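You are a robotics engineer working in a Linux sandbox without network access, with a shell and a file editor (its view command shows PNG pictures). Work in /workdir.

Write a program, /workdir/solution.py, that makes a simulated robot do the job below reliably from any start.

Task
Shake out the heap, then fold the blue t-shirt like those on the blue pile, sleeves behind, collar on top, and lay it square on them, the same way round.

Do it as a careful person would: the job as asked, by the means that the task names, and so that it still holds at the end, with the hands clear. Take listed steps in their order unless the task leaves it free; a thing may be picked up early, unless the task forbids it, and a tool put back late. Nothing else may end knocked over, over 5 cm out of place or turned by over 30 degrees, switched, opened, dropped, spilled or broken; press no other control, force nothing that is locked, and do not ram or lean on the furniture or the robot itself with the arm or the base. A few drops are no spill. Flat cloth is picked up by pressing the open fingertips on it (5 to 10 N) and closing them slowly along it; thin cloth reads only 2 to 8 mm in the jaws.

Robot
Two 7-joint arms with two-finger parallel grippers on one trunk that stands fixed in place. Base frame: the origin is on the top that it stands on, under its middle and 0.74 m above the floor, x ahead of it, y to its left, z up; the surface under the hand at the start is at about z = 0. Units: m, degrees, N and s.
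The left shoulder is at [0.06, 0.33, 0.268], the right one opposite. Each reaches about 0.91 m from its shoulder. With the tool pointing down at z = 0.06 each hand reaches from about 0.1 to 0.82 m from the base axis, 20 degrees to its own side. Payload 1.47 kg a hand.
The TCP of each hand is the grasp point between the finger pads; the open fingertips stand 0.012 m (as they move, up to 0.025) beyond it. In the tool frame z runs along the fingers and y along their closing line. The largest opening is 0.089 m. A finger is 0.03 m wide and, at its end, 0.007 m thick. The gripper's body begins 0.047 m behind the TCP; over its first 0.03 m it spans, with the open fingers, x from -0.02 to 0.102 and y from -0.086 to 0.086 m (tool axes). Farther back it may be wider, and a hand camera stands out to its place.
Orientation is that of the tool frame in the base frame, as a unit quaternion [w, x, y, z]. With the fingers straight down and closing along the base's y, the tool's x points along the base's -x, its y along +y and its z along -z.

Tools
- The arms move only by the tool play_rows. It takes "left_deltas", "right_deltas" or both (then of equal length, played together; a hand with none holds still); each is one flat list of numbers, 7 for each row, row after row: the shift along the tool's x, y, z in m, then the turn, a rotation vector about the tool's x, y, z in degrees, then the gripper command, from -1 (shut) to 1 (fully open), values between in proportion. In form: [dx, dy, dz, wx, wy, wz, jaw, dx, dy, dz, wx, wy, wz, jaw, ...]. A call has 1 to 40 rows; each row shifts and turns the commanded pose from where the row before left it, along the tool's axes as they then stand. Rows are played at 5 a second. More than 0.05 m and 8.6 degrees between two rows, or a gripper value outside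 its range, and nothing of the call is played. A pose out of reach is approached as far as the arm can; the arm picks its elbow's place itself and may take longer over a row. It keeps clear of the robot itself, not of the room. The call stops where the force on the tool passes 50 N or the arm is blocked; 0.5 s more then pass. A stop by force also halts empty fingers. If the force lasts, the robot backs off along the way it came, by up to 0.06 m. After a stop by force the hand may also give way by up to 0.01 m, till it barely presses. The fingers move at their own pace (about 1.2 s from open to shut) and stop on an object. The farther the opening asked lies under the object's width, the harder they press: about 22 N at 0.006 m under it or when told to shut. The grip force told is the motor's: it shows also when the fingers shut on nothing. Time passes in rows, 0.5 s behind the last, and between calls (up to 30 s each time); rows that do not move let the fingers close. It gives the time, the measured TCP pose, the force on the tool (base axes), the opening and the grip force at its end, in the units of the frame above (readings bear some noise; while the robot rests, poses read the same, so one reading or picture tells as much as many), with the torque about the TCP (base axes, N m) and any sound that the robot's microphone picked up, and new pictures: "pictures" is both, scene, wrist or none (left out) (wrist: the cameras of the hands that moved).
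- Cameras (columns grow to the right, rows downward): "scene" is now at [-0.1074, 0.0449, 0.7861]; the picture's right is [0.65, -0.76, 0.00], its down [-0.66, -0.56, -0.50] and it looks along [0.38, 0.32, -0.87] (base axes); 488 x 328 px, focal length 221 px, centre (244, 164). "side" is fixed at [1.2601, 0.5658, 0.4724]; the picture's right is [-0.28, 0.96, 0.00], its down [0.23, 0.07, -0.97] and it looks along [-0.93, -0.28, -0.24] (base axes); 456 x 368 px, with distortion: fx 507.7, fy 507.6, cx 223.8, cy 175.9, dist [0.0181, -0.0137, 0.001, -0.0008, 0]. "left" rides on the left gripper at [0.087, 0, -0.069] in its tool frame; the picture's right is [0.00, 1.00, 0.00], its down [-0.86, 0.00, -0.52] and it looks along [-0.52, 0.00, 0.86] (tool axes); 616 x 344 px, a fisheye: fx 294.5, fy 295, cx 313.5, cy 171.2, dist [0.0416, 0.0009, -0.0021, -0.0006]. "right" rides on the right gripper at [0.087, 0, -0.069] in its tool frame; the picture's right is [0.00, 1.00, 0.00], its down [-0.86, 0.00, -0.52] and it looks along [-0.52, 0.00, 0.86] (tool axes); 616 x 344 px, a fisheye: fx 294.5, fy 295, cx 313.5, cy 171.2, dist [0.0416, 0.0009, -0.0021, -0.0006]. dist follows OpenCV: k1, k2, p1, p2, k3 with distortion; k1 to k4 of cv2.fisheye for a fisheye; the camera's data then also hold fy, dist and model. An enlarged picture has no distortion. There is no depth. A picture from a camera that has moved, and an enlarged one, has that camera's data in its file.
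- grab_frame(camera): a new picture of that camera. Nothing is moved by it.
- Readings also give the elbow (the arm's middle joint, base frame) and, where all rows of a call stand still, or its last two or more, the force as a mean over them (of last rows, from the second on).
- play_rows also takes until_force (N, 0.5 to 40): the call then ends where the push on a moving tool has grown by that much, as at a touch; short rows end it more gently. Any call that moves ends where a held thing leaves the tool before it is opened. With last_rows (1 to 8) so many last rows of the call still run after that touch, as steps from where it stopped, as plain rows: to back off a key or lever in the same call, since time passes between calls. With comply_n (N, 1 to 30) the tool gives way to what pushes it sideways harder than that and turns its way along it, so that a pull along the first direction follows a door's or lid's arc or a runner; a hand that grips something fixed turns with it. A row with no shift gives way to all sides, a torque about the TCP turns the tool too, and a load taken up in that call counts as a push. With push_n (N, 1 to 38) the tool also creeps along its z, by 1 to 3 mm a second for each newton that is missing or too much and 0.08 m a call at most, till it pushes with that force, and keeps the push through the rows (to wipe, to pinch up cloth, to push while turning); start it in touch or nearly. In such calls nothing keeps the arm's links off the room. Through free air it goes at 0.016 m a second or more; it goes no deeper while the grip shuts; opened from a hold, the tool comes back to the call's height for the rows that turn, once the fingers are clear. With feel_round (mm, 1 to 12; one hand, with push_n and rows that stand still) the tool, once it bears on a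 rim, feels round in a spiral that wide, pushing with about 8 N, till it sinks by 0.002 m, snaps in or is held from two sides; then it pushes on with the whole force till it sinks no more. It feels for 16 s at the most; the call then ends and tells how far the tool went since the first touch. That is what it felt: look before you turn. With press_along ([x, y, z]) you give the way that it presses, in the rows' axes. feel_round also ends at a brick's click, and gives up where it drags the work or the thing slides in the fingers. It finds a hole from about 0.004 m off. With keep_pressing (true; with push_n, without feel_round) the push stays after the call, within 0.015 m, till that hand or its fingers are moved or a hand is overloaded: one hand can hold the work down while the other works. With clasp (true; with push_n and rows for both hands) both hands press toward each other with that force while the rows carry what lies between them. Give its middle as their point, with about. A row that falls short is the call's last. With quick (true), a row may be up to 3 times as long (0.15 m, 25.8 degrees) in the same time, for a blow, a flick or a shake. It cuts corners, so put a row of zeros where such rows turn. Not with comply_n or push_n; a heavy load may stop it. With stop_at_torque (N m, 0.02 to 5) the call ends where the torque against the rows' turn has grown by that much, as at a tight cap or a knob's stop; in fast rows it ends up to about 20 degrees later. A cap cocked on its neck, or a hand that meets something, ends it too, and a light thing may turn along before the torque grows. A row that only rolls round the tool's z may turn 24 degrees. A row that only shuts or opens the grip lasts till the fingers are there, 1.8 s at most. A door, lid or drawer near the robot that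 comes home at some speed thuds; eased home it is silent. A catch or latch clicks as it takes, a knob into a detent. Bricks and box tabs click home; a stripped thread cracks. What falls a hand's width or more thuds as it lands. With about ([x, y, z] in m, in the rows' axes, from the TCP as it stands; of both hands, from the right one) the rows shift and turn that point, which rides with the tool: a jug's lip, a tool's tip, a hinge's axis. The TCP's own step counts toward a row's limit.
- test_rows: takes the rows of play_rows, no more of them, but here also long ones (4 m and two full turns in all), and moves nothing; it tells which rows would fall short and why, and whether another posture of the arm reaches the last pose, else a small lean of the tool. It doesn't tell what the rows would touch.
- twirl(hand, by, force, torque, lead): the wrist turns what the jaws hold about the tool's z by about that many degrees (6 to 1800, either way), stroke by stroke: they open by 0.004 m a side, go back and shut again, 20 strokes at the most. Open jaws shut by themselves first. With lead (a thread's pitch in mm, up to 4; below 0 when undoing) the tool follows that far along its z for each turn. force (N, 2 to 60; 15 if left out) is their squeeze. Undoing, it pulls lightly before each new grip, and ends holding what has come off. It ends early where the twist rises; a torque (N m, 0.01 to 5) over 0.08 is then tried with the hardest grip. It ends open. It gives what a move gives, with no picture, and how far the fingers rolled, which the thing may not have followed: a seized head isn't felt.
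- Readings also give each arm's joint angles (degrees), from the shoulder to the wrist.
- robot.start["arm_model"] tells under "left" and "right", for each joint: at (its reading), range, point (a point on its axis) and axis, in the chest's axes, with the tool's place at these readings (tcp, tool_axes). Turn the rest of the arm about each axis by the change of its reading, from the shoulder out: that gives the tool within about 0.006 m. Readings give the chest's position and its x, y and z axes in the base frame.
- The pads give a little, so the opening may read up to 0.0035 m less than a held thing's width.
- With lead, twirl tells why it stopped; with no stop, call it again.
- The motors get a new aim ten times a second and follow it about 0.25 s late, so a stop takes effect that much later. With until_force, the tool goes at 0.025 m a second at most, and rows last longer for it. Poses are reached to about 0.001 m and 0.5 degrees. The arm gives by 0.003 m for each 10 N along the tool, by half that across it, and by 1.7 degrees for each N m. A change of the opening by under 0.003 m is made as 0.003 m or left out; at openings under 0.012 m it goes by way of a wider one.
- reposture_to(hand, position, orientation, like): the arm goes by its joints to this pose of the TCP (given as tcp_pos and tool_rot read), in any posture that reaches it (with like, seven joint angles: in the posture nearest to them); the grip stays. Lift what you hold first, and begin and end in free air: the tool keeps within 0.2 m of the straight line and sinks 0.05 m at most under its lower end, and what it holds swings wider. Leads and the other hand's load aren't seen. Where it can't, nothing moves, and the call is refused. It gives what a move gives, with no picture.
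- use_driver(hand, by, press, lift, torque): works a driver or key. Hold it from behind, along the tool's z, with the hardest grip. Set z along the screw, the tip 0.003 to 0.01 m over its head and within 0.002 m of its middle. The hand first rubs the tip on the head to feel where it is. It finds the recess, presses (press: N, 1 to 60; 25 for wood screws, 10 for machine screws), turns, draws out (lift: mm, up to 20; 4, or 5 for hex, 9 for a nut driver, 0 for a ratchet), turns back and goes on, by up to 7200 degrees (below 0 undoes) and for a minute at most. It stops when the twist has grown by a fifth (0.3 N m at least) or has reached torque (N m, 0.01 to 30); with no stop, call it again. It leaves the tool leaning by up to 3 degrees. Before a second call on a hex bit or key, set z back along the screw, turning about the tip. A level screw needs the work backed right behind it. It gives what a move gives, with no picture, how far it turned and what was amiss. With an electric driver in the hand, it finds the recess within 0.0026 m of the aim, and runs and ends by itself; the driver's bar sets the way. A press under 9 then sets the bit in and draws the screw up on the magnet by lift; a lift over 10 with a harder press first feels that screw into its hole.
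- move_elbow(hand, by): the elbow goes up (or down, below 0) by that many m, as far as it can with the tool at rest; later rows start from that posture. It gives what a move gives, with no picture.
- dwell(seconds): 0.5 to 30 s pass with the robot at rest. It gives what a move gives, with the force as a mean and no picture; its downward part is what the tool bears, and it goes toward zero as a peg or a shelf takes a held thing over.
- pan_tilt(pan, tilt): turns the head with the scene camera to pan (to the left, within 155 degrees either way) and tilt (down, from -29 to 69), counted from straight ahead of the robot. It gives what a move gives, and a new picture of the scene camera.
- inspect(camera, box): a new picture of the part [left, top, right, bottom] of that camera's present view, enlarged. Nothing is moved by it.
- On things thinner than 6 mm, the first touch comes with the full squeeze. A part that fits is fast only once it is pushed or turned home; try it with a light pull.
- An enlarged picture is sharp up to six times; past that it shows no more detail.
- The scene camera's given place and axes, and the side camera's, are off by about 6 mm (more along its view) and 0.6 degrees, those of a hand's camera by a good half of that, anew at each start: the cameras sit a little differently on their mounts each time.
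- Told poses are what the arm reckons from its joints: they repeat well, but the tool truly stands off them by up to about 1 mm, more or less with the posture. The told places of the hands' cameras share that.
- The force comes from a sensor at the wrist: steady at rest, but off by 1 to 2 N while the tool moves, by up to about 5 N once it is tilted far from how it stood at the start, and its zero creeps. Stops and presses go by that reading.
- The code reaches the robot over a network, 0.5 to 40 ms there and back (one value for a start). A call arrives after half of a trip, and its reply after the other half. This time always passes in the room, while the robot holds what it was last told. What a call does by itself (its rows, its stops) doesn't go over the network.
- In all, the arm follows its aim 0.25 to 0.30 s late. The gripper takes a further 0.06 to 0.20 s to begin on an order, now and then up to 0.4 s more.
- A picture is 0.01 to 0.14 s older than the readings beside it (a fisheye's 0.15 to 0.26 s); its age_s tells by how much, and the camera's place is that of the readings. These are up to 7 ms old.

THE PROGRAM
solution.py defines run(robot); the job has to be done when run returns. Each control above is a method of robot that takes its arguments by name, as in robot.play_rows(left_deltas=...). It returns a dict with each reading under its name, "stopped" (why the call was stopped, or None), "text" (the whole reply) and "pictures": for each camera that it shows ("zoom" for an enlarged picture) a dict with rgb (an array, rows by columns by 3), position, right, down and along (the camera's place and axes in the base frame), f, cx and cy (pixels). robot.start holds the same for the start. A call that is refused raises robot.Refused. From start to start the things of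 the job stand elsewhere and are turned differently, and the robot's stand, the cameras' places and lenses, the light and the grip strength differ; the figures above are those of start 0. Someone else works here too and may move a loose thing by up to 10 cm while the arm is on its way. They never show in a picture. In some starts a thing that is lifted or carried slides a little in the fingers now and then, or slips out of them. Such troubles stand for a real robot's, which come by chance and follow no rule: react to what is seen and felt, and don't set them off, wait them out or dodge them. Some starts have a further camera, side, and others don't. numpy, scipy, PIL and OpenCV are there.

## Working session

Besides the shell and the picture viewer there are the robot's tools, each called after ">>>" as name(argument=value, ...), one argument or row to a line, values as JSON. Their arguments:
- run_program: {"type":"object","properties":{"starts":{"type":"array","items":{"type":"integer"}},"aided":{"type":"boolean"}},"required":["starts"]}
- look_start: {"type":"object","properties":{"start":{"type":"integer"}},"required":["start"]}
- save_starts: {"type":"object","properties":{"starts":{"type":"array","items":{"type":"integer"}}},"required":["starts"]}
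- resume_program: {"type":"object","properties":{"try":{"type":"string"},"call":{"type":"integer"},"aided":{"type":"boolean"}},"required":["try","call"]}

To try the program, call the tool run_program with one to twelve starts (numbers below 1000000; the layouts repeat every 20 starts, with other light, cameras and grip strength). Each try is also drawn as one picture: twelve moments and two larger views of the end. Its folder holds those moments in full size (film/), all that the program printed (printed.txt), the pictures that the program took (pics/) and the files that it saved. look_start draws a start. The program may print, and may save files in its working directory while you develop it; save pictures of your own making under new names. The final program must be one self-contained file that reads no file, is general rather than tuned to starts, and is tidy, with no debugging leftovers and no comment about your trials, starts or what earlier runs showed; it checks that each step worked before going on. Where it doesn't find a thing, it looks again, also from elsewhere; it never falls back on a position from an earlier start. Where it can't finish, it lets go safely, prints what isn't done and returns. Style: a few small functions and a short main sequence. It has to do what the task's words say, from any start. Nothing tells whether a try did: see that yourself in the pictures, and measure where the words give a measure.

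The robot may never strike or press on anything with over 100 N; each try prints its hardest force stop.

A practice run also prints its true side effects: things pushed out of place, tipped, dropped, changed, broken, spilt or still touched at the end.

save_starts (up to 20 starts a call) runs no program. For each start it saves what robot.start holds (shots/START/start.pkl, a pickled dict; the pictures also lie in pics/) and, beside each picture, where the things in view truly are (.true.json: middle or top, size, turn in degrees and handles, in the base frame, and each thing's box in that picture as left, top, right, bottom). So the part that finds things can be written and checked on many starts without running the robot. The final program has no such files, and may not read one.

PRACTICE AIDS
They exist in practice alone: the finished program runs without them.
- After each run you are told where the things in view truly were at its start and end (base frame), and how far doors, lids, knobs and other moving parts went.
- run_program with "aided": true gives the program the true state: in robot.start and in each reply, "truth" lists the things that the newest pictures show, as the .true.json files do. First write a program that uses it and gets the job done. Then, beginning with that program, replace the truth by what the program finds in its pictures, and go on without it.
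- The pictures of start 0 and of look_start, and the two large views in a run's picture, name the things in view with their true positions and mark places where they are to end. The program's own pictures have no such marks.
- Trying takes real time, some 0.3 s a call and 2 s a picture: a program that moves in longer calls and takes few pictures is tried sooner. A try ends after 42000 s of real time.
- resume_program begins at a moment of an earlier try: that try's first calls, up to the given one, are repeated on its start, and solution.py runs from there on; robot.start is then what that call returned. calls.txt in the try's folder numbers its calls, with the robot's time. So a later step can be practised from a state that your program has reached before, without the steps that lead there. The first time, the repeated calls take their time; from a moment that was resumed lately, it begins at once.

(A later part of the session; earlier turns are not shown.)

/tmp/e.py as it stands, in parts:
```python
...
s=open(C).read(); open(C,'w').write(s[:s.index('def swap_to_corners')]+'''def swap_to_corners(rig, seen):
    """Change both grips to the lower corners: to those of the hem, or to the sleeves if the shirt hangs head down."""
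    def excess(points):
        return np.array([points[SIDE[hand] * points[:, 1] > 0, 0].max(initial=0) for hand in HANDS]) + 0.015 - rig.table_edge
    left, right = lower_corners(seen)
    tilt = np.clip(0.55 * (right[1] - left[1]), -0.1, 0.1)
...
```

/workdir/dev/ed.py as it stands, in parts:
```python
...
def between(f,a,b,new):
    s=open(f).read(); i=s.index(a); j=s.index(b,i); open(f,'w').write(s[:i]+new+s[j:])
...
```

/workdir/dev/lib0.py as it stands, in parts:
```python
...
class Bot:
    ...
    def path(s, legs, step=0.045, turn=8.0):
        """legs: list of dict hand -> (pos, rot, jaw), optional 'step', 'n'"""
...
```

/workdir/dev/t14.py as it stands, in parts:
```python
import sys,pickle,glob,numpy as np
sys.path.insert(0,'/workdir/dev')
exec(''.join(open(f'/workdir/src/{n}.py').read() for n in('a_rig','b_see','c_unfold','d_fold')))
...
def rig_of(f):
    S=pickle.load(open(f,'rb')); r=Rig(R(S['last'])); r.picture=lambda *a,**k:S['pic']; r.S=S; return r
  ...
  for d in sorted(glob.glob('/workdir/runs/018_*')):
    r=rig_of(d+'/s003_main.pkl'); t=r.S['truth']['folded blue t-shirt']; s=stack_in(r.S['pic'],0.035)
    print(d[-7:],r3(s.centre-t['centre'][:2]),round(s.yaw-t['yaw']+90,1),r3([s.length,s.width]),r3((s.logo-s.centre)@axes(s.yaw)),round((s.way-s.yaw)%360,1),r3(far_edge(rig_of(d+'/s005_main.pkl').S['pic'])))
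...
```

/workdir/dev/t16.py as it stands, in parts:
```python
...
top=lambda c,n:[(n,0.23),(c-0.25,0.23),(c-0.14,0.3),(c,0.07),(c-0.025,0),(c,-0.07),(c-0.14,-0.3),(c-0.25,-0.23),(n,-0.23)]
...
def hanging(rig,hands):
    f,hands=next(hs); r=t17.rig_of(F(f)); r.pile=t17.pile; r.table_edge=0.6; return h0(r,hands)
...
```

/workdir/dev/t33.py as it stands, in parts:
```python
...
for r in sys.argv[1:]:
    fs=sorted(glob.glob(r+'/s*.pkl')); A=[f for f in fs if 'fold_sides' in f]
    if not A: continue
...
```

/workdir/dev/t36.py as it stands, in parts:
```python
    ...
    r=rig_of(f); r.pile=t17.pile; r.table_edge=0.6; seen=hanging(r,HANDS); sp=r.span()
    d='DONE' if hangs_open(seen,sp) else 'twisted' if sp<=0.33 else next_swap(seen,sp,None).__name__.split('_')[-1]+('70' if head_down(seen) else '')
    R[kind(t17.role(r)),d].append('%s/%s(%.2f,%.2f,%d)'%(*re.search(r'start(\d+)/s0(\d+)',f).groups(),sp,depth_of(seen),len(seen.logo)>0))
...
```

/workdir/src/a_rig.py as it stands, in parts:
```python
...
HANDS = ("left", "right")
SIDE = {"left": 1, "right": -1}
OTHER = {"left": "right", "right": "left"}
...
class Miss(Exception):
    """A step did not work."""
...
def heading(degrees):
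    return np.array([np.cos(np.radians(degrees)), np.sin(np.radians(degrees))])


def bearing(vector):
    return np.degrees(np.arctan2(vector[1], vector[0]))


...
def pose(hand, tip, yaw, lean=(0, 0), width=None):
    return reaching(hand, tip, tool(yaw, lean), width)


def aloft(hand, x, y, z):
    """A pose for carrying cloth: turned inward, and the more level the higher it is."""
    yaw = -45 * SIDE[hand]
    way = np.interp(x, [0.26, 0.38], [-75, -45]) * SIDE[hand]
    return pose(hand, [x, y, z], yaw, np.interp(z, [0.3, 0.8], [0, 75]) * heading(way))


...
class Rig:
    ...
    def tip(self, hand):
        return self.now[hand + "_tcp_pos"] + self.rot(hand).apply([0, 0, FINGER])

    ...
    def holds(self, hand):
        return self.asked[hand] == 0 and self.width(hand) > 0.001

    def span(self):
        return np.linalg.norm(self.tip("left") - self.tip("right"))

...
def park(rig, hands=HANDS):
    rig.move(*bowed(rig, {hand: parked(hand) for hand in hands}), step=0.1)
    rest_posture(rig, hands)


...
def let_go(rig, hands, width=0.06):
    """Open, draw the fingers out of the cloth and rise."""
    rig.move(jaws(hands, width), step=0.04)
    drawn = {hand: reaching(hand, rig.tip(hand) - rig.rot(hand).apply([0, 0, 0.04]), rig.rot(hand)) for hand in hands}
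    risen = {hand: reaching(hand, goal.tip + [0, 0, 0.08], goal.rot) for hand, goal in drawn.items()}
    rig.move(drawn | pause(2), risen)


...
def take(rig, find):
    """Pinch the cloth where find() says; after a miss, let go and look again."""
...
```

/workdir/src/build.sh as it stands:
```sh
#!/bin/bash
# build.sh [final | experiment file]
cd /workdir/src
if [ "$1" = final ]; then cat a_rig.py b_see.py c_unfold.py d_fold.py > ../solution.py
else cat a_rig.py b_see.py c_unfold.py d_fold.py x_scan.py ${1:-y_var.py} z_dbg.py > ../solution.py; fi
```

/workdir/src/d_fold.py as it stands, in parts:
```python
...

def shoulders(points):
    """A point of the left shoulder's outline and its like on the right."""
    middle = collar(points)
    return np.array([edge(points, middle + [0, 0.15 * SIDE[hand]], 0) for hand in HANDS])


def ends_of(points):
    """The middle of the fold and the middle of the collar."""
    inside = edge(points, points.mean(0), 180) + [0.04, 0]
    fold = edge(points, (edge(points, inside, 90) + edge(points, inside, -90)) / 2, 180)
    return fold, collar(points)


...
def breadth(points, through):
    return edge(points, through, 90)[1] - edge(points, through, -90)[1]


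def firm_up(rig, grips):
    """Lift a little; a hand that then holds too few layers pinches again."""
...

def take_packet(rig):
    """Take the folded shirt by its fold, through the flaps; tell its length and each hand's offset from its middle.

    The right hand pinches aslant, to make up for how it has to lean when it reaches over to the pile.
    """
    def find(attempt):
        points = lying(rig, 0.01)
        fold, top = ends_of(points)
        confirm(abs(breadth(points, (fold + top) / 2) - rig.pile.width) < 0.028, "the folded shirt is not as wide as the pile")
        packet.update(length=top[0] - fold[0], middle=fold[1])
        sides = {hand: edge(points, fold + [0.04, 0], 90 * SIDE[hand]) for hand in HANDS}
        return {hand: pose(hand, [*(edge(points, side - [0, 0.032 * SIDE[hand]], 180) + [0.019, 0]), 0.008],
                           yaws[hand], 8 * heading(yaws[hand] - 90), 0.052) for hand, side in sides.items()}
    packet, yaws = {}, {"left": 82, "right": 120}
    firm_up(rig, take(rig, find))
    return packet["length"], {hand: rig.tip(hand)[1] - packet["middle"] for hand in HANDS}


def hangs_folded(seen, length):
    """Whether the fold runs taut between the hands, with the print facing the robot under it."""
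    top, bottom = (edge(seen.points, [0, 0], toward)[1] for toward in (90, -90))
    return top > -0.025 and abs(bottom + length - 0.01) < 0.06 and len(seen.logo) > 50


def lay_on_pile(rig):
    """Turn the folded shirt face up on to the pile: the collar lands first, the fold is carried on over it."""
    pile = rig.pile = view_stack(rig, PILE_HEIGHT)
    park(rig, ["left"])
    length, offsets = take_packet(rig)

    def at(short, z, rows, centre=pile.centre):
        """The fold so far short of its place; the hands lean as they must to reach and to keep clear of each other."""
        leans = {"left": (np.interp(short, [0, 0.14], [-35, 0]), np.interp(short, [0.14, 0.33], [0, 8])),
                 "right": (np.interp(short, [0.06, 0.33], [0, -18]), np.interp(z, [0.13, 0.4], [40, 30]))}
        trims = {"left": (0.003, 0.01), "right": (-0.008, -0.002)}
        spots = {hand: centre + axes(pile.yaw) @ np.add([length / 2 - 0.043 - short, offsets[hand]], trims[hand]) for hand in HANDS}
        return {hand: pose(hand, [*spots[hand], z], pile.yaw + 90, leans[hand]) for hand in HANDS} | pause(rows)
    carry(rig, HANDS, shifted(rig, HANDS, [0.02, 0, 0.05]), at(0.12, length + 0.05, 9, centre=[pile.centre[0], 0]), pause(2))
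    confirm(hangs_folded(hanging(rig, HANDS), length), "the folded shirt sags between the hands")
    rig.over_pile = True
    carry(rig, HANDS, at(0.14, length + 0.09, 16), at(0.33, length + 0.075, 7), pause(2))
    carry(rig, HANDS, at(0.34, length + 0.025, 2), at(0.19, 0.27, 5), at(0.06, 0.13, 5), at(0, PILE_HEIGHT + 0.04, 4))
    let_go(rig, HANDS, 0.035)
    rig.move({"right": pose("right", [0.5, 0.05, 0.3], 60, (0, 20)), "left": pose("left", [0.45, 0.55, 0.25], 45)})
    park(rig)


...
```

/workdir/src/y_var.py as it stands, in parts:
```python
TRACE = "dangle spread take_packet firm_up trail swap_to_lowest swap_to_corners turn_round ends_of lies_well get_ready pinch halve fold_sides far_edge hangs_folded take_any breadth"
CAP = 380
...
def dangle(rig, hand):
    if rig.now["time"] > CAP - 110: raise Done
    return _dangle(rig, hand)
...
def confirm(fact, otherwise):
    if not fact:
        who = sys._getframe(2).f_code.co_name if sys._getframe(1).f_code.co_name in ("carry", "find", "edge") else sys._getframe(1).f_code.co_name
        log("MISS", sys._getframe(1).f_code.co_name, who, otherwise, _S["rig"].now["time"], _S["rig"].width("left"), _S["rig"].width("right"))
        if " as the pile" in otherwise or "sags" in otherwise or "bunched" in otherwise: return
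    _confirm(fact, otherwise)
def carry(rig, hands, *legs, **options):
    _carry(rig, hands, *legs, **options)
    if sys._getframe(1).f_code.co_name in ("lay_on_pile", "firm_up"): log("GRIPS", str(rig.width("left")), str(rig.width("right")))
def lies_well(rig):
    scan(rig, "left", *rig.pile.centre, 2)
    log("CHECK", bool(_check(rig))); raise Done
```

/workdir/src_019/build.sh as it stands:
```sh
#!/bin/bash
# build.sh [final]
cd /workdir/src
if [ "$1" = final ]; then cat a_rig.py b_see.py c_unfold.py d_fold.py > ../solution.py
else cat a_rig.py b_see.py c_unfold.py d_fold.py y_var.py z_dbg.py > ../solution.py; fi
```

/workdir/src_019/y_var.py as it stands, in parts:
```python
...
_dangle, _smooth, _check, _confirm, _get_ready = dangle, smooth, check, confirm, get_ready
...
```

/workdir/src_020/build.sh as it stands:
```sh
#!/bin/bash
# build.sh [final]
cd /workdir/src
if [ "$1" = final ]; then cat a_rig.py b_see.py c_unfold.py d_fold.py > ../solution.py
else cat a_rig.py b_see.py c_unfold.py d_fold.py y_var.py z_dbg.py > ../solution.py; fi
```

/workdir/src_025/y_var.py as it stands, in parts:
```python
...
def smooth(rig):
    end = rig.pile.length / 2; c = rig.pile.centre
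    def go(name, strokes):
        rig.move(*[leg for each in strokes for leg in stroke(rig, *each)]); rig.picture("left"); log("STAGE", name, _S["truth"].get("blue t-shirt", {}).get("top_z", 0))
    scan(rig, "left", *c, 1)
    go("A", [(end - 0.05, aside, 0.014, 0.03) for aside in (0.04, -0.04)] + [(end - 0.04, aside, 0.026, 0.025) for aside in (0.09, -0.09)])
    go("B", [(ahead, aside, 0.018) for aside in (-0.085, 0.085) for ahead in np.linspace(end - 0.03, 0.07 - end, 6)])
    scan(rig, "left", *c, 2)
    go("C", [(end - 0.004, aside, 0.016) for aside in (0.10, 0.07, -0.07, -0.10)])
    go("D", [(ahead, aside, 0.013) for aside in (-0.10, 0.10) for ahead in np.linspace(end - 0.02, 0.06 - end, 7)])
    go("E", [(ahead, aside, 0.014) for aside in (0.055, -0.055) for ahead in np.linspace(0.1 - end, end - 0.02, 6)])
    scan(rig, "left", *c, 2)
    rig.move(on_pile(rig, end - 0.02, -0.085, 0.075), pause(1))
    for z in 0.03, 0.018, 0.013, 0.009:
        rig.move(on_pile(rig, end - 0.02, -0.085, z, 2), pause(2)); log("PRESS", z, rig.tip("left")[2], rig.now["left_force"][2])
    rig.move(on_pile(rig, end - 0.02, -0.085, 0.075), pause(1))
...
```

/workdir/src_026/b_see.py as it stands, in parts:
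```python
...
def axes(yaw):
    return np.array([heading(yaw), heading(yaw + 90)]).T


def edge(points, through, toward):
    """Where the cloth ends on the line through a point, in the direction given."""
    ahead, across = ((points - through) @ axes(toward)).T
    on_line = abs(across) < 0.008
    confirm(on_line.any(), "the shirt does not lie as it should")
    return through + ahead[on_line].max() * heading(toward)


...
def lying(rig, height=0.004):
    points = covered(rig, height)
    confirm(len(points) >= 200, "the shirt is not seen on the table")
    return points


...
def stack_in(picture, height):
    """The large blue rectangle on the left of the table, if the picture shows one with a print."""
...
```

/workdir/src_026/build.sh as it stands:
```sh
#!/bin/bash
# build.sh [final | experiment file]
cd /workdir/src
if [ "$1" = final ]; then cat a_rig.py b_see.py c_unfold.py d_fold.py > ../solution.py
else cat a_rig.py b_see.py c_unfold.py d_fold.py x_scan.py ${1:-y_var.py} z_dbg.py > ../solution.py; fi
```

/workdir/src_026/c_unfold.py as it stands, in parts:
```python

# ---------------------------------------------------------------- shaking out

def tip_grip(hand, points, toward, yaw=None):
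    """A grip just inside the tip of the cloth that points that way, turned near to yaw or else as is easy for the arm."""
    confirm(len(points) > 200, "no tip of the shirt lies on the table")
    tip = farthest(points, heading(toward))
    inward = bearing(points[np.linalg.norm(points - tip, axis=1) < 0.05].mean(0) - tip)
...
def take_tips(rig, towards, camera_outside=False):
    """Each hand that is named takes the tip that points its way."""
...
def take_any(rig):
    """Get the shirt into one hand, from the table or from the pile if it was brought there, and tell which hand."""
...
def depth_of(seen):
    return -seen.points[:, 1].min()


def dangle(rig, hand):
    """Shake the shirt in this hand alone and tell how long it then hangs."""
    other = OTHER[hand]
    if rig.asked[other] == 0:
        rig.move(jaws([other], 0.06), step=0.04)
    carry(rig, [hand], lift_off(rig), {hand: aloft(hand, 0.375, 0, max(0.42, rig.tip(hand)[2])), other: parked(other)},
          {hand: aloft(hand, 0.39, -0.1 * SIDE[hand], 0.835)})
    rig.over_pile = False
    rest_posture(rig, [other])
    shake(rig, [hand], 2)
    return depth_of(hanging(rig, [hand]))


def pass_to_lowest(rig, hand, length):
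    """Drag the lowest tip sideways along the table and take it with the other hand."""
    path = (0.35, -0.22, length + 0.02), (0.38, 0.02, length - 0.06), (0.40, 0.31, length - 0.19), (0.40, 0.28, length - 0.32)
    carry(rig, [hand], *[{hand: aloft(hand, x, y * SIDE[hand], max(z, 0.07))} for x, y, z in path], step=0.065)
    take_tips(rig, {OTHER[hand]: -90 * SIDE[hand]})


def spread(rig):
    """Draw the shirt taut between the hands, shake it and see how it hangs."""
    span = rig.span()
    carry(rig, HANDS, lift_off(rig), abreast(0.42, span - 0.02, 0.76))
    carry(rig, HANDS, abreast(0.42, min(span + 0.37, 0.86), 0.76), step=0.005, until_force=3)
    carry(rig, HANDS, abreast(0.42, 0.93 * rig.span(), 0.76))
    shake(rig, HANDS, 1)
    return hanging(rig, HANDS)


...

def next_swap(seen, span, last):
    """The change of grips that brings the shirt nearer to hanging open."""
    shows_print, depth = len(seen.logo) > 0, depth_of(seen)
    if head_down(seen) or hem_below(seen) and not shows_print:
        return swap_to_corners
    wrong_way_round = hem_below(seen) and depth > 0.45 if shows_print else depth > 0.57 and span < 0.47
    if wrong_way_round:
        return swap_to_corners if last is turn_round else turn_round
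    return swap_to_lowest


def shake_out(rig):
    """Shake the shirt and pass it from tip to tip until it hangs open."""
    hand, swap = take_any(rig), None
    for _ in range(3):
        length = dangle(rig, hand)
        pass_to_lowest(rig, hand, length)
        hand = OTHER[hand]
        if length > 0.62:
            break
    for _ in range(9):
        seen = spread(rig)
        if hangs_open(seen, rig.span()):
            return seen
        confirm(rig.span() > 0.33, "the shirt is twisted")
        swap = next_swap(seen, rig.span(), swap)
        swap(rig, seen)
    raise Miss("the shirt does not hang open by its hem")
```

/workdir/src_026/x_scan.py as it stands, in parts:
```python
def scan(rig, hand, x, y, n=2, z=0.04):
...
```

View /workdir/v/a.png

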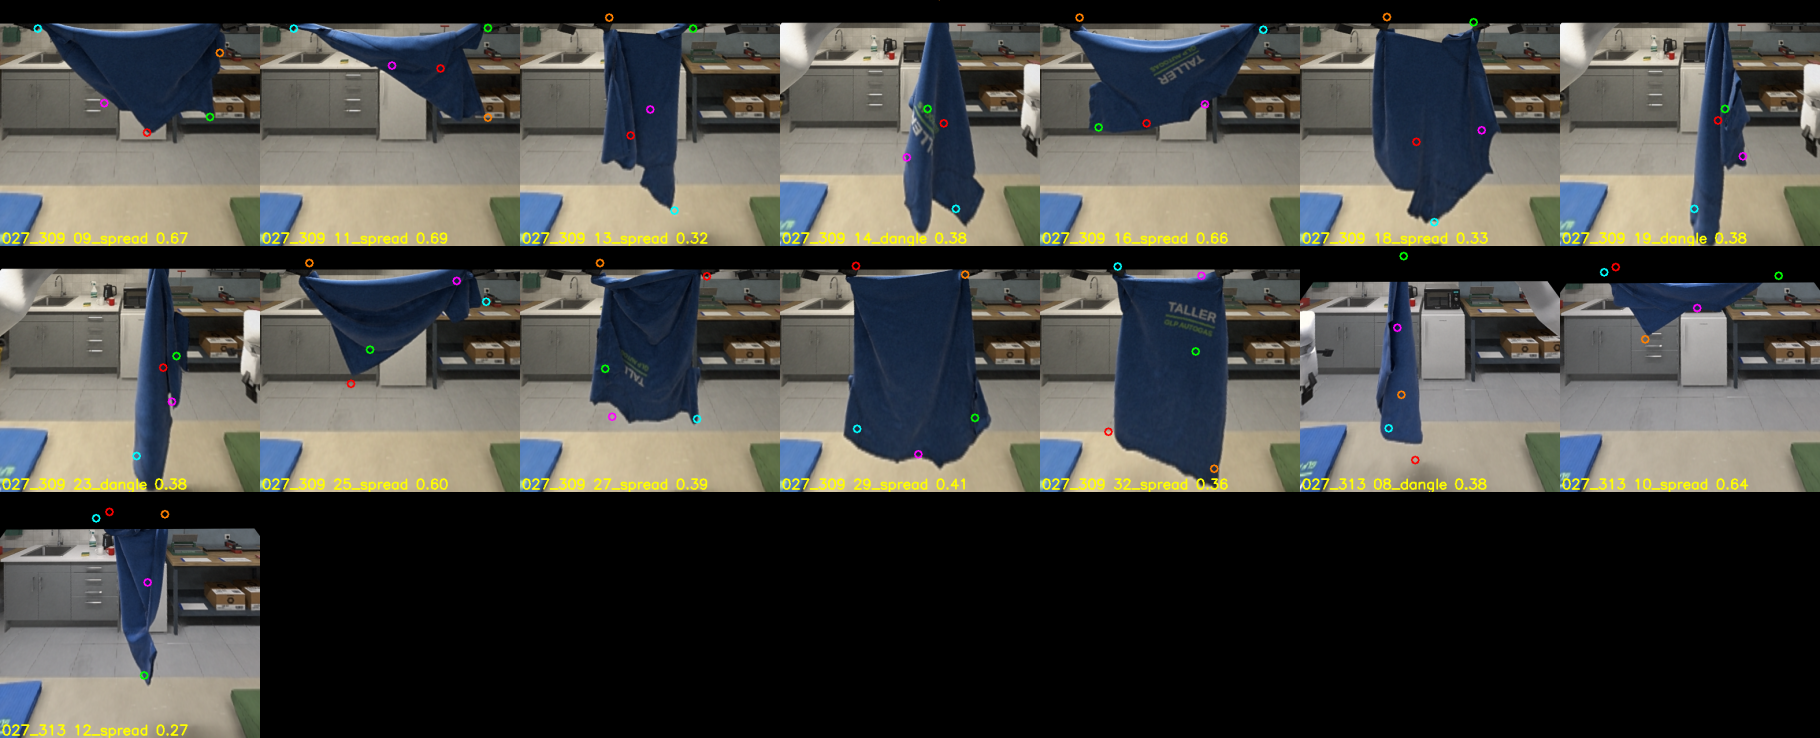

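View /workdir/v/m.png

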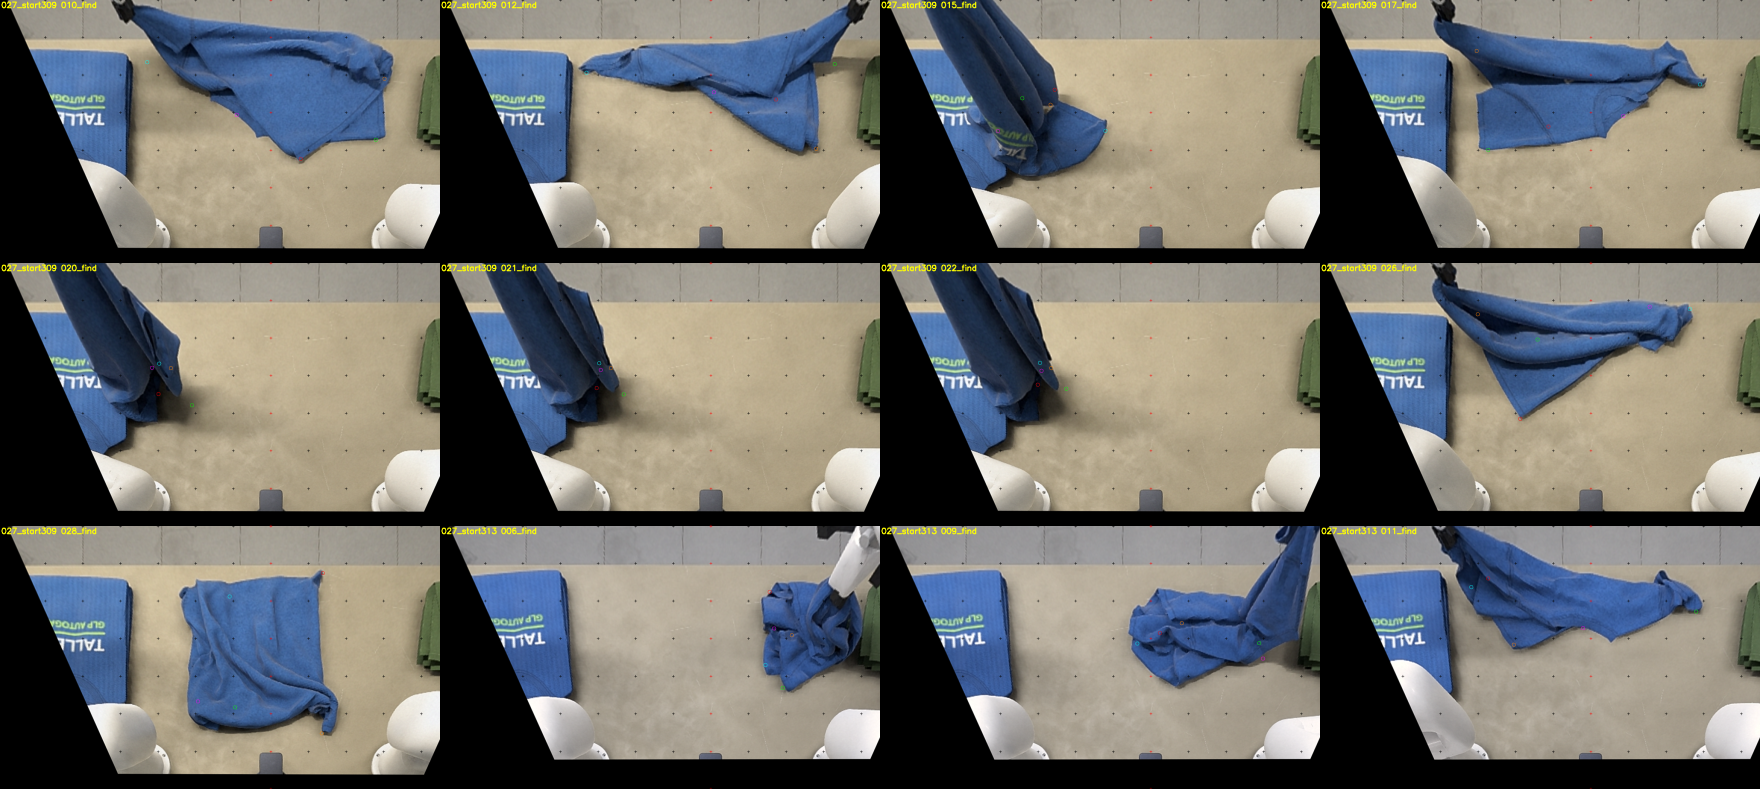

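```bash
cd /workdir && cat > dev/t40.py <<'E'
import sys,glob,re,pickle; sys.path.insert(0,'/workdir/dev')
from t14 import *
import t17
R=[]
for r in sys.argv[1:]:
    fs=sorted(glob.glob(r+'/s*.pkl')); A=[f for f in fs if 'lay_on' in f]
    if not A or 'view_stack' not in fs[-1]: continue
    i=fs.index(A[-1]); vs=[f for f in fs[:i] if 'view_stack' in f]
    pile=stack_in(rig_of(vs[-1]).S['pic'],0.035); now=stack_in(rig_of(fs[-1]).S['pic'],0.057)
    rig=rig_of(fs[i-1]); rig.pile=pile; P=lying(rig,0.01); fold,top=ends_of(P)
    sides={h:edge(P,fold+[0.04,0],90*SIDE[h]) for h in HANDS}; g={h:edge(P,s-[0,0.032*SIDE[h]],180)+[0.019,0] for h,s in sides.items()}
    yaw=bearing(g['left']-g['right'])-90; Q=(P-fold)@axes(yaw)
    mid=lambda Q,x:(edge(Q,np.array([x,0]),90)[1]+edge(Q,np.array([x,0]),-90)[1])/2
    pred=[mid(Q,x) for x in(0.04,0.16,0.27)]; tn=(np.array(rig.S['truth']['blue t-shirt']['neck'][:2])-fold)@axes(yaw)
    T=rig_of(fs[-1]).S['truth']; s,p=T['blue t-shirt'],T['folded blue t-shirt']; loc=lambda q:(np.array(q[:2])-p['centre'][:2])@axes(p['yaw']-90)
    C=np.array(sorted([loc(q).tolist() for q in s['corners']]))
    h=rig_of(A[-1]); h.pile=pile; h.table_edge=0.6; seen=hanging(h,HANDS); gm=(h.tip('left')+h.tip('right'))/2; hn=np.array(h.S['truth']['blue t-shirt']['neck'])-gm
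    hm=[np.mean([edge(seen.points,np.array([0,z]),a)[0] for a in(0,180)]) for z in(-0.05,-0.26)]
    row=[*pred,((top-fold)@axes(yaw))[1],tn[1],hm[1]-hm[0],hn[1],C[2:,1].mean(),loc(s['centre'])[1],C[:2,1].mean(),loc(s['neck'])[1],np.mean(seen.logo[:,1]),top[0]-fold[0],loc(s['neck'])[0]]; R.append(row)
    print(r[5:].replace('_start','/').ljust(8),('%4.0f'*3+' top%4.0f true%4.0f | hang%4.0f true%4.0f | pile'+'%4.0f'*4+' | logo %4.0f len %4.0f neck %4.0f')%tuple(1000*np.array(row)))
R=np.array(R); c=np.corrcoef(R.T); print('neck y vs',c[10,[2,3,4,5,6]].round(2),'shoulders',c[9,[2,3,4,5,6]].round(2),'x',c[13,[11,12]].round(2)); print((1000*R.mean(0)).round(),(1000*R.std(0)).round())
E
python dev/t40.py runs/02[567]_*
```

```text
025/208    11  16  26 top  32 true  22 | hang   4 true  20 | pile   2  14  23  29 | logo -158 len  365 neck -176
025/212     3   7   9 top   3 true   1 | hang  -4 true  -1 | pile   7  10   9   3 | logo -135 len  361 neck -154
025/213     5   6   2 top  -2 true  -3 | hang -16 true -22 | pile  14   0 -20 -30 | logo -140 len  356 neck -175
025/214     7  -1  -4 top  -7 true  -6 | hang -26 true -16 | pile   9  -3 -43  -8 | logo -143 len  370 neck -151
025/215    11  10   9 top  -1 true   2 | hang  -8 true  -2 | pile   7   1 -13  -5 | logo -146 len  363 neck -169
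025/218     8   7  -2 top   3 true   4 | hang -36 true  -5 | pile  10   2  -2   3 | logo -161 len  358 neck -181
026/203     6  13  22 top  -0 true  -2 | hang  -2 true  -8 | pile   8   8   1  -3 | logo -134 len  375 neck -160
026/205     3  -1   0 top  -4 true  -4 | hang -16 true  -8 | pile   3   0 -13   3 | logo -134 len  352 neck -157
026/210    -3  -2  -1 top -40 true -10 | hang -20 true -13 | pile   6  -5  -8 -15 | logo -145 len  345 neck -184
026/211     1  -8 -15 top -20 true -20 | hang -24 true -19 | pile   7  -3 -11  -5 | logo -134 len  359 neck -167
026/216     1  -4 -10 top  -9 true  -9 | hang -16 true  -4 | pile  -3  -1   4  -0 | logo -138 len  358 neck -181
026/219     7   0   0 top  -4 true  -5 | hang -16 true -18 | pile  11   2  -7  -3 | logo -150 len  356 neck -169
027/300     2   0  -3 top  -7 true  -6 | hang -22 true  -2 | pile  11   3   2  -2 | logo -128 len  357 neck -153
027/302     3  -2   2 top -13 true -14 | hang -16 true -22 | pile  12   7   1  -5 | logo -148 len  354 neck -177
027/307     1  -7  -9 top -29 true -32 | hang -12 true -27 | pile   8  -4  -6 -19 | logo -145 len  356 neck -169
027/308     0  -3  -4 top   5 true   4 | hang  -2 true  -7 | pile  12   7   3   3 | logo -137 len  354 neck -154
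027/313     4   8  16 top  13 true  12 | hang   0 true  12 | pile   5   7  16  20 | logo -145 len  361 neck -156
neck y vs [0.55 0.74 0.72 0.46 0.87] shoulders [0.49 0.47 0.45 0.59 0.65] x [0.58 0.37]
[   4.    2.    2.   -5.   -4.  -14.   -8.    8.    3.   -4.   -2. -142.
  359. -167.] [ 4.  7. 11. 16. 12. 10. 12.  4.  5. 14. 13.  8.  7. 11.]
```

```bash
cd /workdir && cp -r src src_027 && python - <<'E'
import sys; sys.path.insert(0,'dev'); from ed import *
between(D,'def take_packet','def hangs_folded','''def take_packet(rig):
    """Take the folded shirt by its fold, through the flaps, and tell where its ends lay.

    The right hand pinches aslant, to make up for how it has to lean when it reaches over to the pile.
    """
    def find(attempt):
        points = lying(rig, 0.01)
        ends[:] = fold, top = ends_of(points)
        confirm(abs(breadth(points, (fold + top) / 2) + 0.01 - rig.pile.width) < 0.028, "the folded shirt is not as wide as the pile")
        sides = {hand: edge(points, fold + [0.04, 0], 90 * SIDE[hand]) for hand in HANDS}
        return {hand: pose(hand, [*(edge(points, side - [0, 0.032 * SIDE[hand]], 180) + [0.019, 0]), 0.008],
                           yaws[hand], 8 * heading(yaws[hand] - 90), 0.052) for hand, side in sides.items()}
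    ends, yaws = [], {"left": 82, "right": 120}
    firm_up(rig, take(rig, find))
    return ends


''')
between(D,'    length, offsets = take_packet(rig)','    def at(short','''    fold, top = take_packet(rig)
    length, offsets = top[0] - fold[0], {hand: rig.tip(hand)[1] - fold[1] for hand in HANDS}
    skew = bearing(top - fold) + 90 - bearing(rig.tip("left") - rig.tip("right"))
    frame = axes(pile.yaw + 0.7 * np.clip(skew, -5, 5) - 1)

''')
between(D,'        trims = {','        return {hand: pose(hand, [*spots','''        trims = {"left": (0.003, 0.004), "right": (-0.009, -0.008)}
        place = centre + (length / 2 - 0.045) * heading(pile.yaw)
        spots = {hand: place + frame @ np.add([-short, offsets[hand]], trims[hand]) for hand in HANDS}
''')
sub(D,'''for aside in (0.09, -0.09)]
''','''for aside in (0.09, -0.09)]
    strokes += [(end - 0.04, aside, 0.03, 0.06) for aside in (0.075, -0.075)]
''')
between(C,'def pass_to_lowest','def spread','''def pass_to_lowest(rig, hand, length):
    """Drag the lowest tip sideways along the table and take it with the other hand; a short bundle is let go first."""
    path = (0.35, -0.22, length + 0.02), (0.38, 0.02, length - 0.06), (0.40, 0.31, length - 0.19), (0.40, 0.28, length - 0.32)
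    if length < FULL_LENGTH:
        path = *path[:2], (0.40, 0.22, length - 0.19), (0.40, 0.22, 0)
    carry(rig, [hand], *[{hand: aloft(hand, x, y * SIDE[hand], max(z, 0.07))} for x, y, z in path], step=0.065)
    if length < FULL_LENGTH:
        let_go(rig, [hand])
        park(rig, [hand])
    take_tips(rig, {OTHER[hand]: -90 * SIDE[hand]})


''')
sub(C,'    return depth_of(hanging(rig, [hand]))','    return min(depth_of(hanging(rig, [hand])), 0.75)')
sub(C,'''shaking out

''','''shaking out

FULL_LENGTH = 0.62  # a shirt that hangs shorter from one hand is still bunched


''')
between(C,'def next_swap','    shows_print','''def next_swap(seen, span, turns):
    """The change of grips that brings the shirt nearer to hanging open, after it was just turned round so many times."""
''')
sub(C,'return swap_to_corners if last is turn_round else turn_round','return turn_round if turns < (1 if shows_print else 2) else swap_to_corners')
between(C,'    hand, swap = take_any','    for _ in range(9)','''    hand, turns = take_any(rig), 0
    for _ in range(4):
        pass_to_lowest(rig, hand, dangle(rig, hand))
        if rig.holds(hand):
            break
        hand = OTHER[hand]
    else:
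        raise Miss("the heap does not shake out")
''')
sub(C,'''        swap = next_swap(seen, rig.span(), swap)
''','''        swap = next_swap(seen, rig.span(), turns)
        turns = turns + 1 if swap is turn_round else 0
''')
E
sed -i 's/next_swap(seen,sp,None)/next_swap(seen,sp,0)/' dev/t36.py; sed -i "s/A=\[f for f in fs if 'fold_sides' in f\]/A=[f for f,g in zip(fs[1:],fs) if 'fold_sides' in f and 'halve' in g]/" dev/t33.py
python - <<'E'
import sys; sys.path.insert(0,'/workdir/dev'); from ed import *
Y='/workdir/src/y_var.py'
sub(Y,'def lies_well(rig):','''_smooth = smooth
def smooth(rig):
    scan(rig, "left", *rig.pile.centre, 2); _smooth(rig)
def lies_well(rig):''')
sub(Y,'take_any breadth','take_any breadth lay_on_pile')
E
bash src/build.sh; SP=0.68 TOP=42/s011 python dev/t16.py "[0.385,0.543,-3]" 2>&1 | cut -c1-200 | grep -v "^GRIPS\|^swap\|^spread\|^dangle\|^get_r\|^PILE\|repos"
```

```text
257.5 109
far_edge t=11.6 w=0.089,0.089 ->0.602
take_any t=17.4 w=0.089,0.005 ->right holding=(right)
trail t=90.1 w=0.005,0.005 ->None span=0.620 depth=0.448 heights=[0.296,0.261] rest=(0.240,0.050) beyond=0.672 _=0
trail t=111.3 w=0.005,0.005 ->None span=0.391 depth=0.710 heights=[0.445,0.443] rest=(0.220,0.300) beyond=0.672 _=1
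halve t=119.2 w=0.045000002,0.045000002 ->None depth=0.710 more=0.036 fold=[0.232,-0.001] span=0.411 yaw=0.000
ends_of t=119.2 w=0.045000002,0.045000002 ->([0.236,-0.015],[0.601,-0.047]) inside=[0.274,-0.028] fold=[0.236,-0.015]
fold_sides t=148.4 w=0.039999981999999996,0.039999981999999996 ->None fold=[0.236,-0.015] top=[0.601,-0.047] middle=[0.418,-0.031] shift=[0.0,-0.003]
ends_of t=150.4 w=0.089,0.039999981999999996 ->([0.226,-0.012],[0.589,-0.047]) inside=[0.266,-0.019] fold=[0.226,-0.012]
breadth t=150.4 w=0.089,0.039999981999999996 ->0.278 through=[0.408,-0.03]
firm_up t=169.6 w=0.005,0.005 ->None _=1 thin=(left,right)
take_packet t=169.6 w=0.005,0.005 ->([0.226,-0.012],[0.589,-0.047]) ends=([0.226,-0.012],[0.589,-0.047]) yaws=(82,120)
hangs_folded t=172.5 w=0.005,0.005 ->True length=0.363 top=0.012 bottom=-0.368
lay_on_pile t=186.9 w=0.0350000065,0.0350000065 ->None fold=[0.226,-0.012] top=[0.589,-0.047] skew=-2.159 frame=[[0.995,0.096],[-0.096,0.995]] length=0.363 offsets=(0.102,-0.102)
TOP _
  slow smooth 295 rows 63.000
TOP _
lies_well t=257.5 w=0.089,0.0350000065 ->True fold=-0.009 left=-0.009 right=-0.004 sticking_out=0.011 logo_off=[-0.007,0.001]
CHECK True
lies_well t=257.5 w=0.089,0.0350000065 ->None
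ABORT _ 257.500
wall 20.125
```

```bash
cd /workdir; ls; ls src; wc -l src/*.py solution.py; cat src/build.sh
```

```text
dev
pics
runs
shots
solution.py
src
src_019
src_020
src_022
src_023
src_024
src_025
src_026
src_027
start0
v
a_rig.py
b_see.py
build.sh
c_unfold.py
d_fold.py
e_end.py
t_cal.py
x_scan.py
y_var.py
z_dbg.py
  269 src/a_rig.py
  202 src/b_see.py
  226 src/c_unfold.py
  229 src/d_fold.py
   13 src/e_end.py
   14 src/t_cal.py
    9 src/x_scan.py
   27 src/y_var.py
   56 src/z_dbg.py
 1018 solution.py
 2063 total
#!/bin/bash
# build.sh [final | experiment file]
cd /workdir/src
if [ "$1" = final ]; then cat a_rig.py b_see.py c_unfold.py d_fold.py > ../solution.py
else cat a_rig.py b_see.py c_unfold.py d_fold.py x_scan.py ${1:-y_var.py} z_dbg.py > ../solution.py; fi
```

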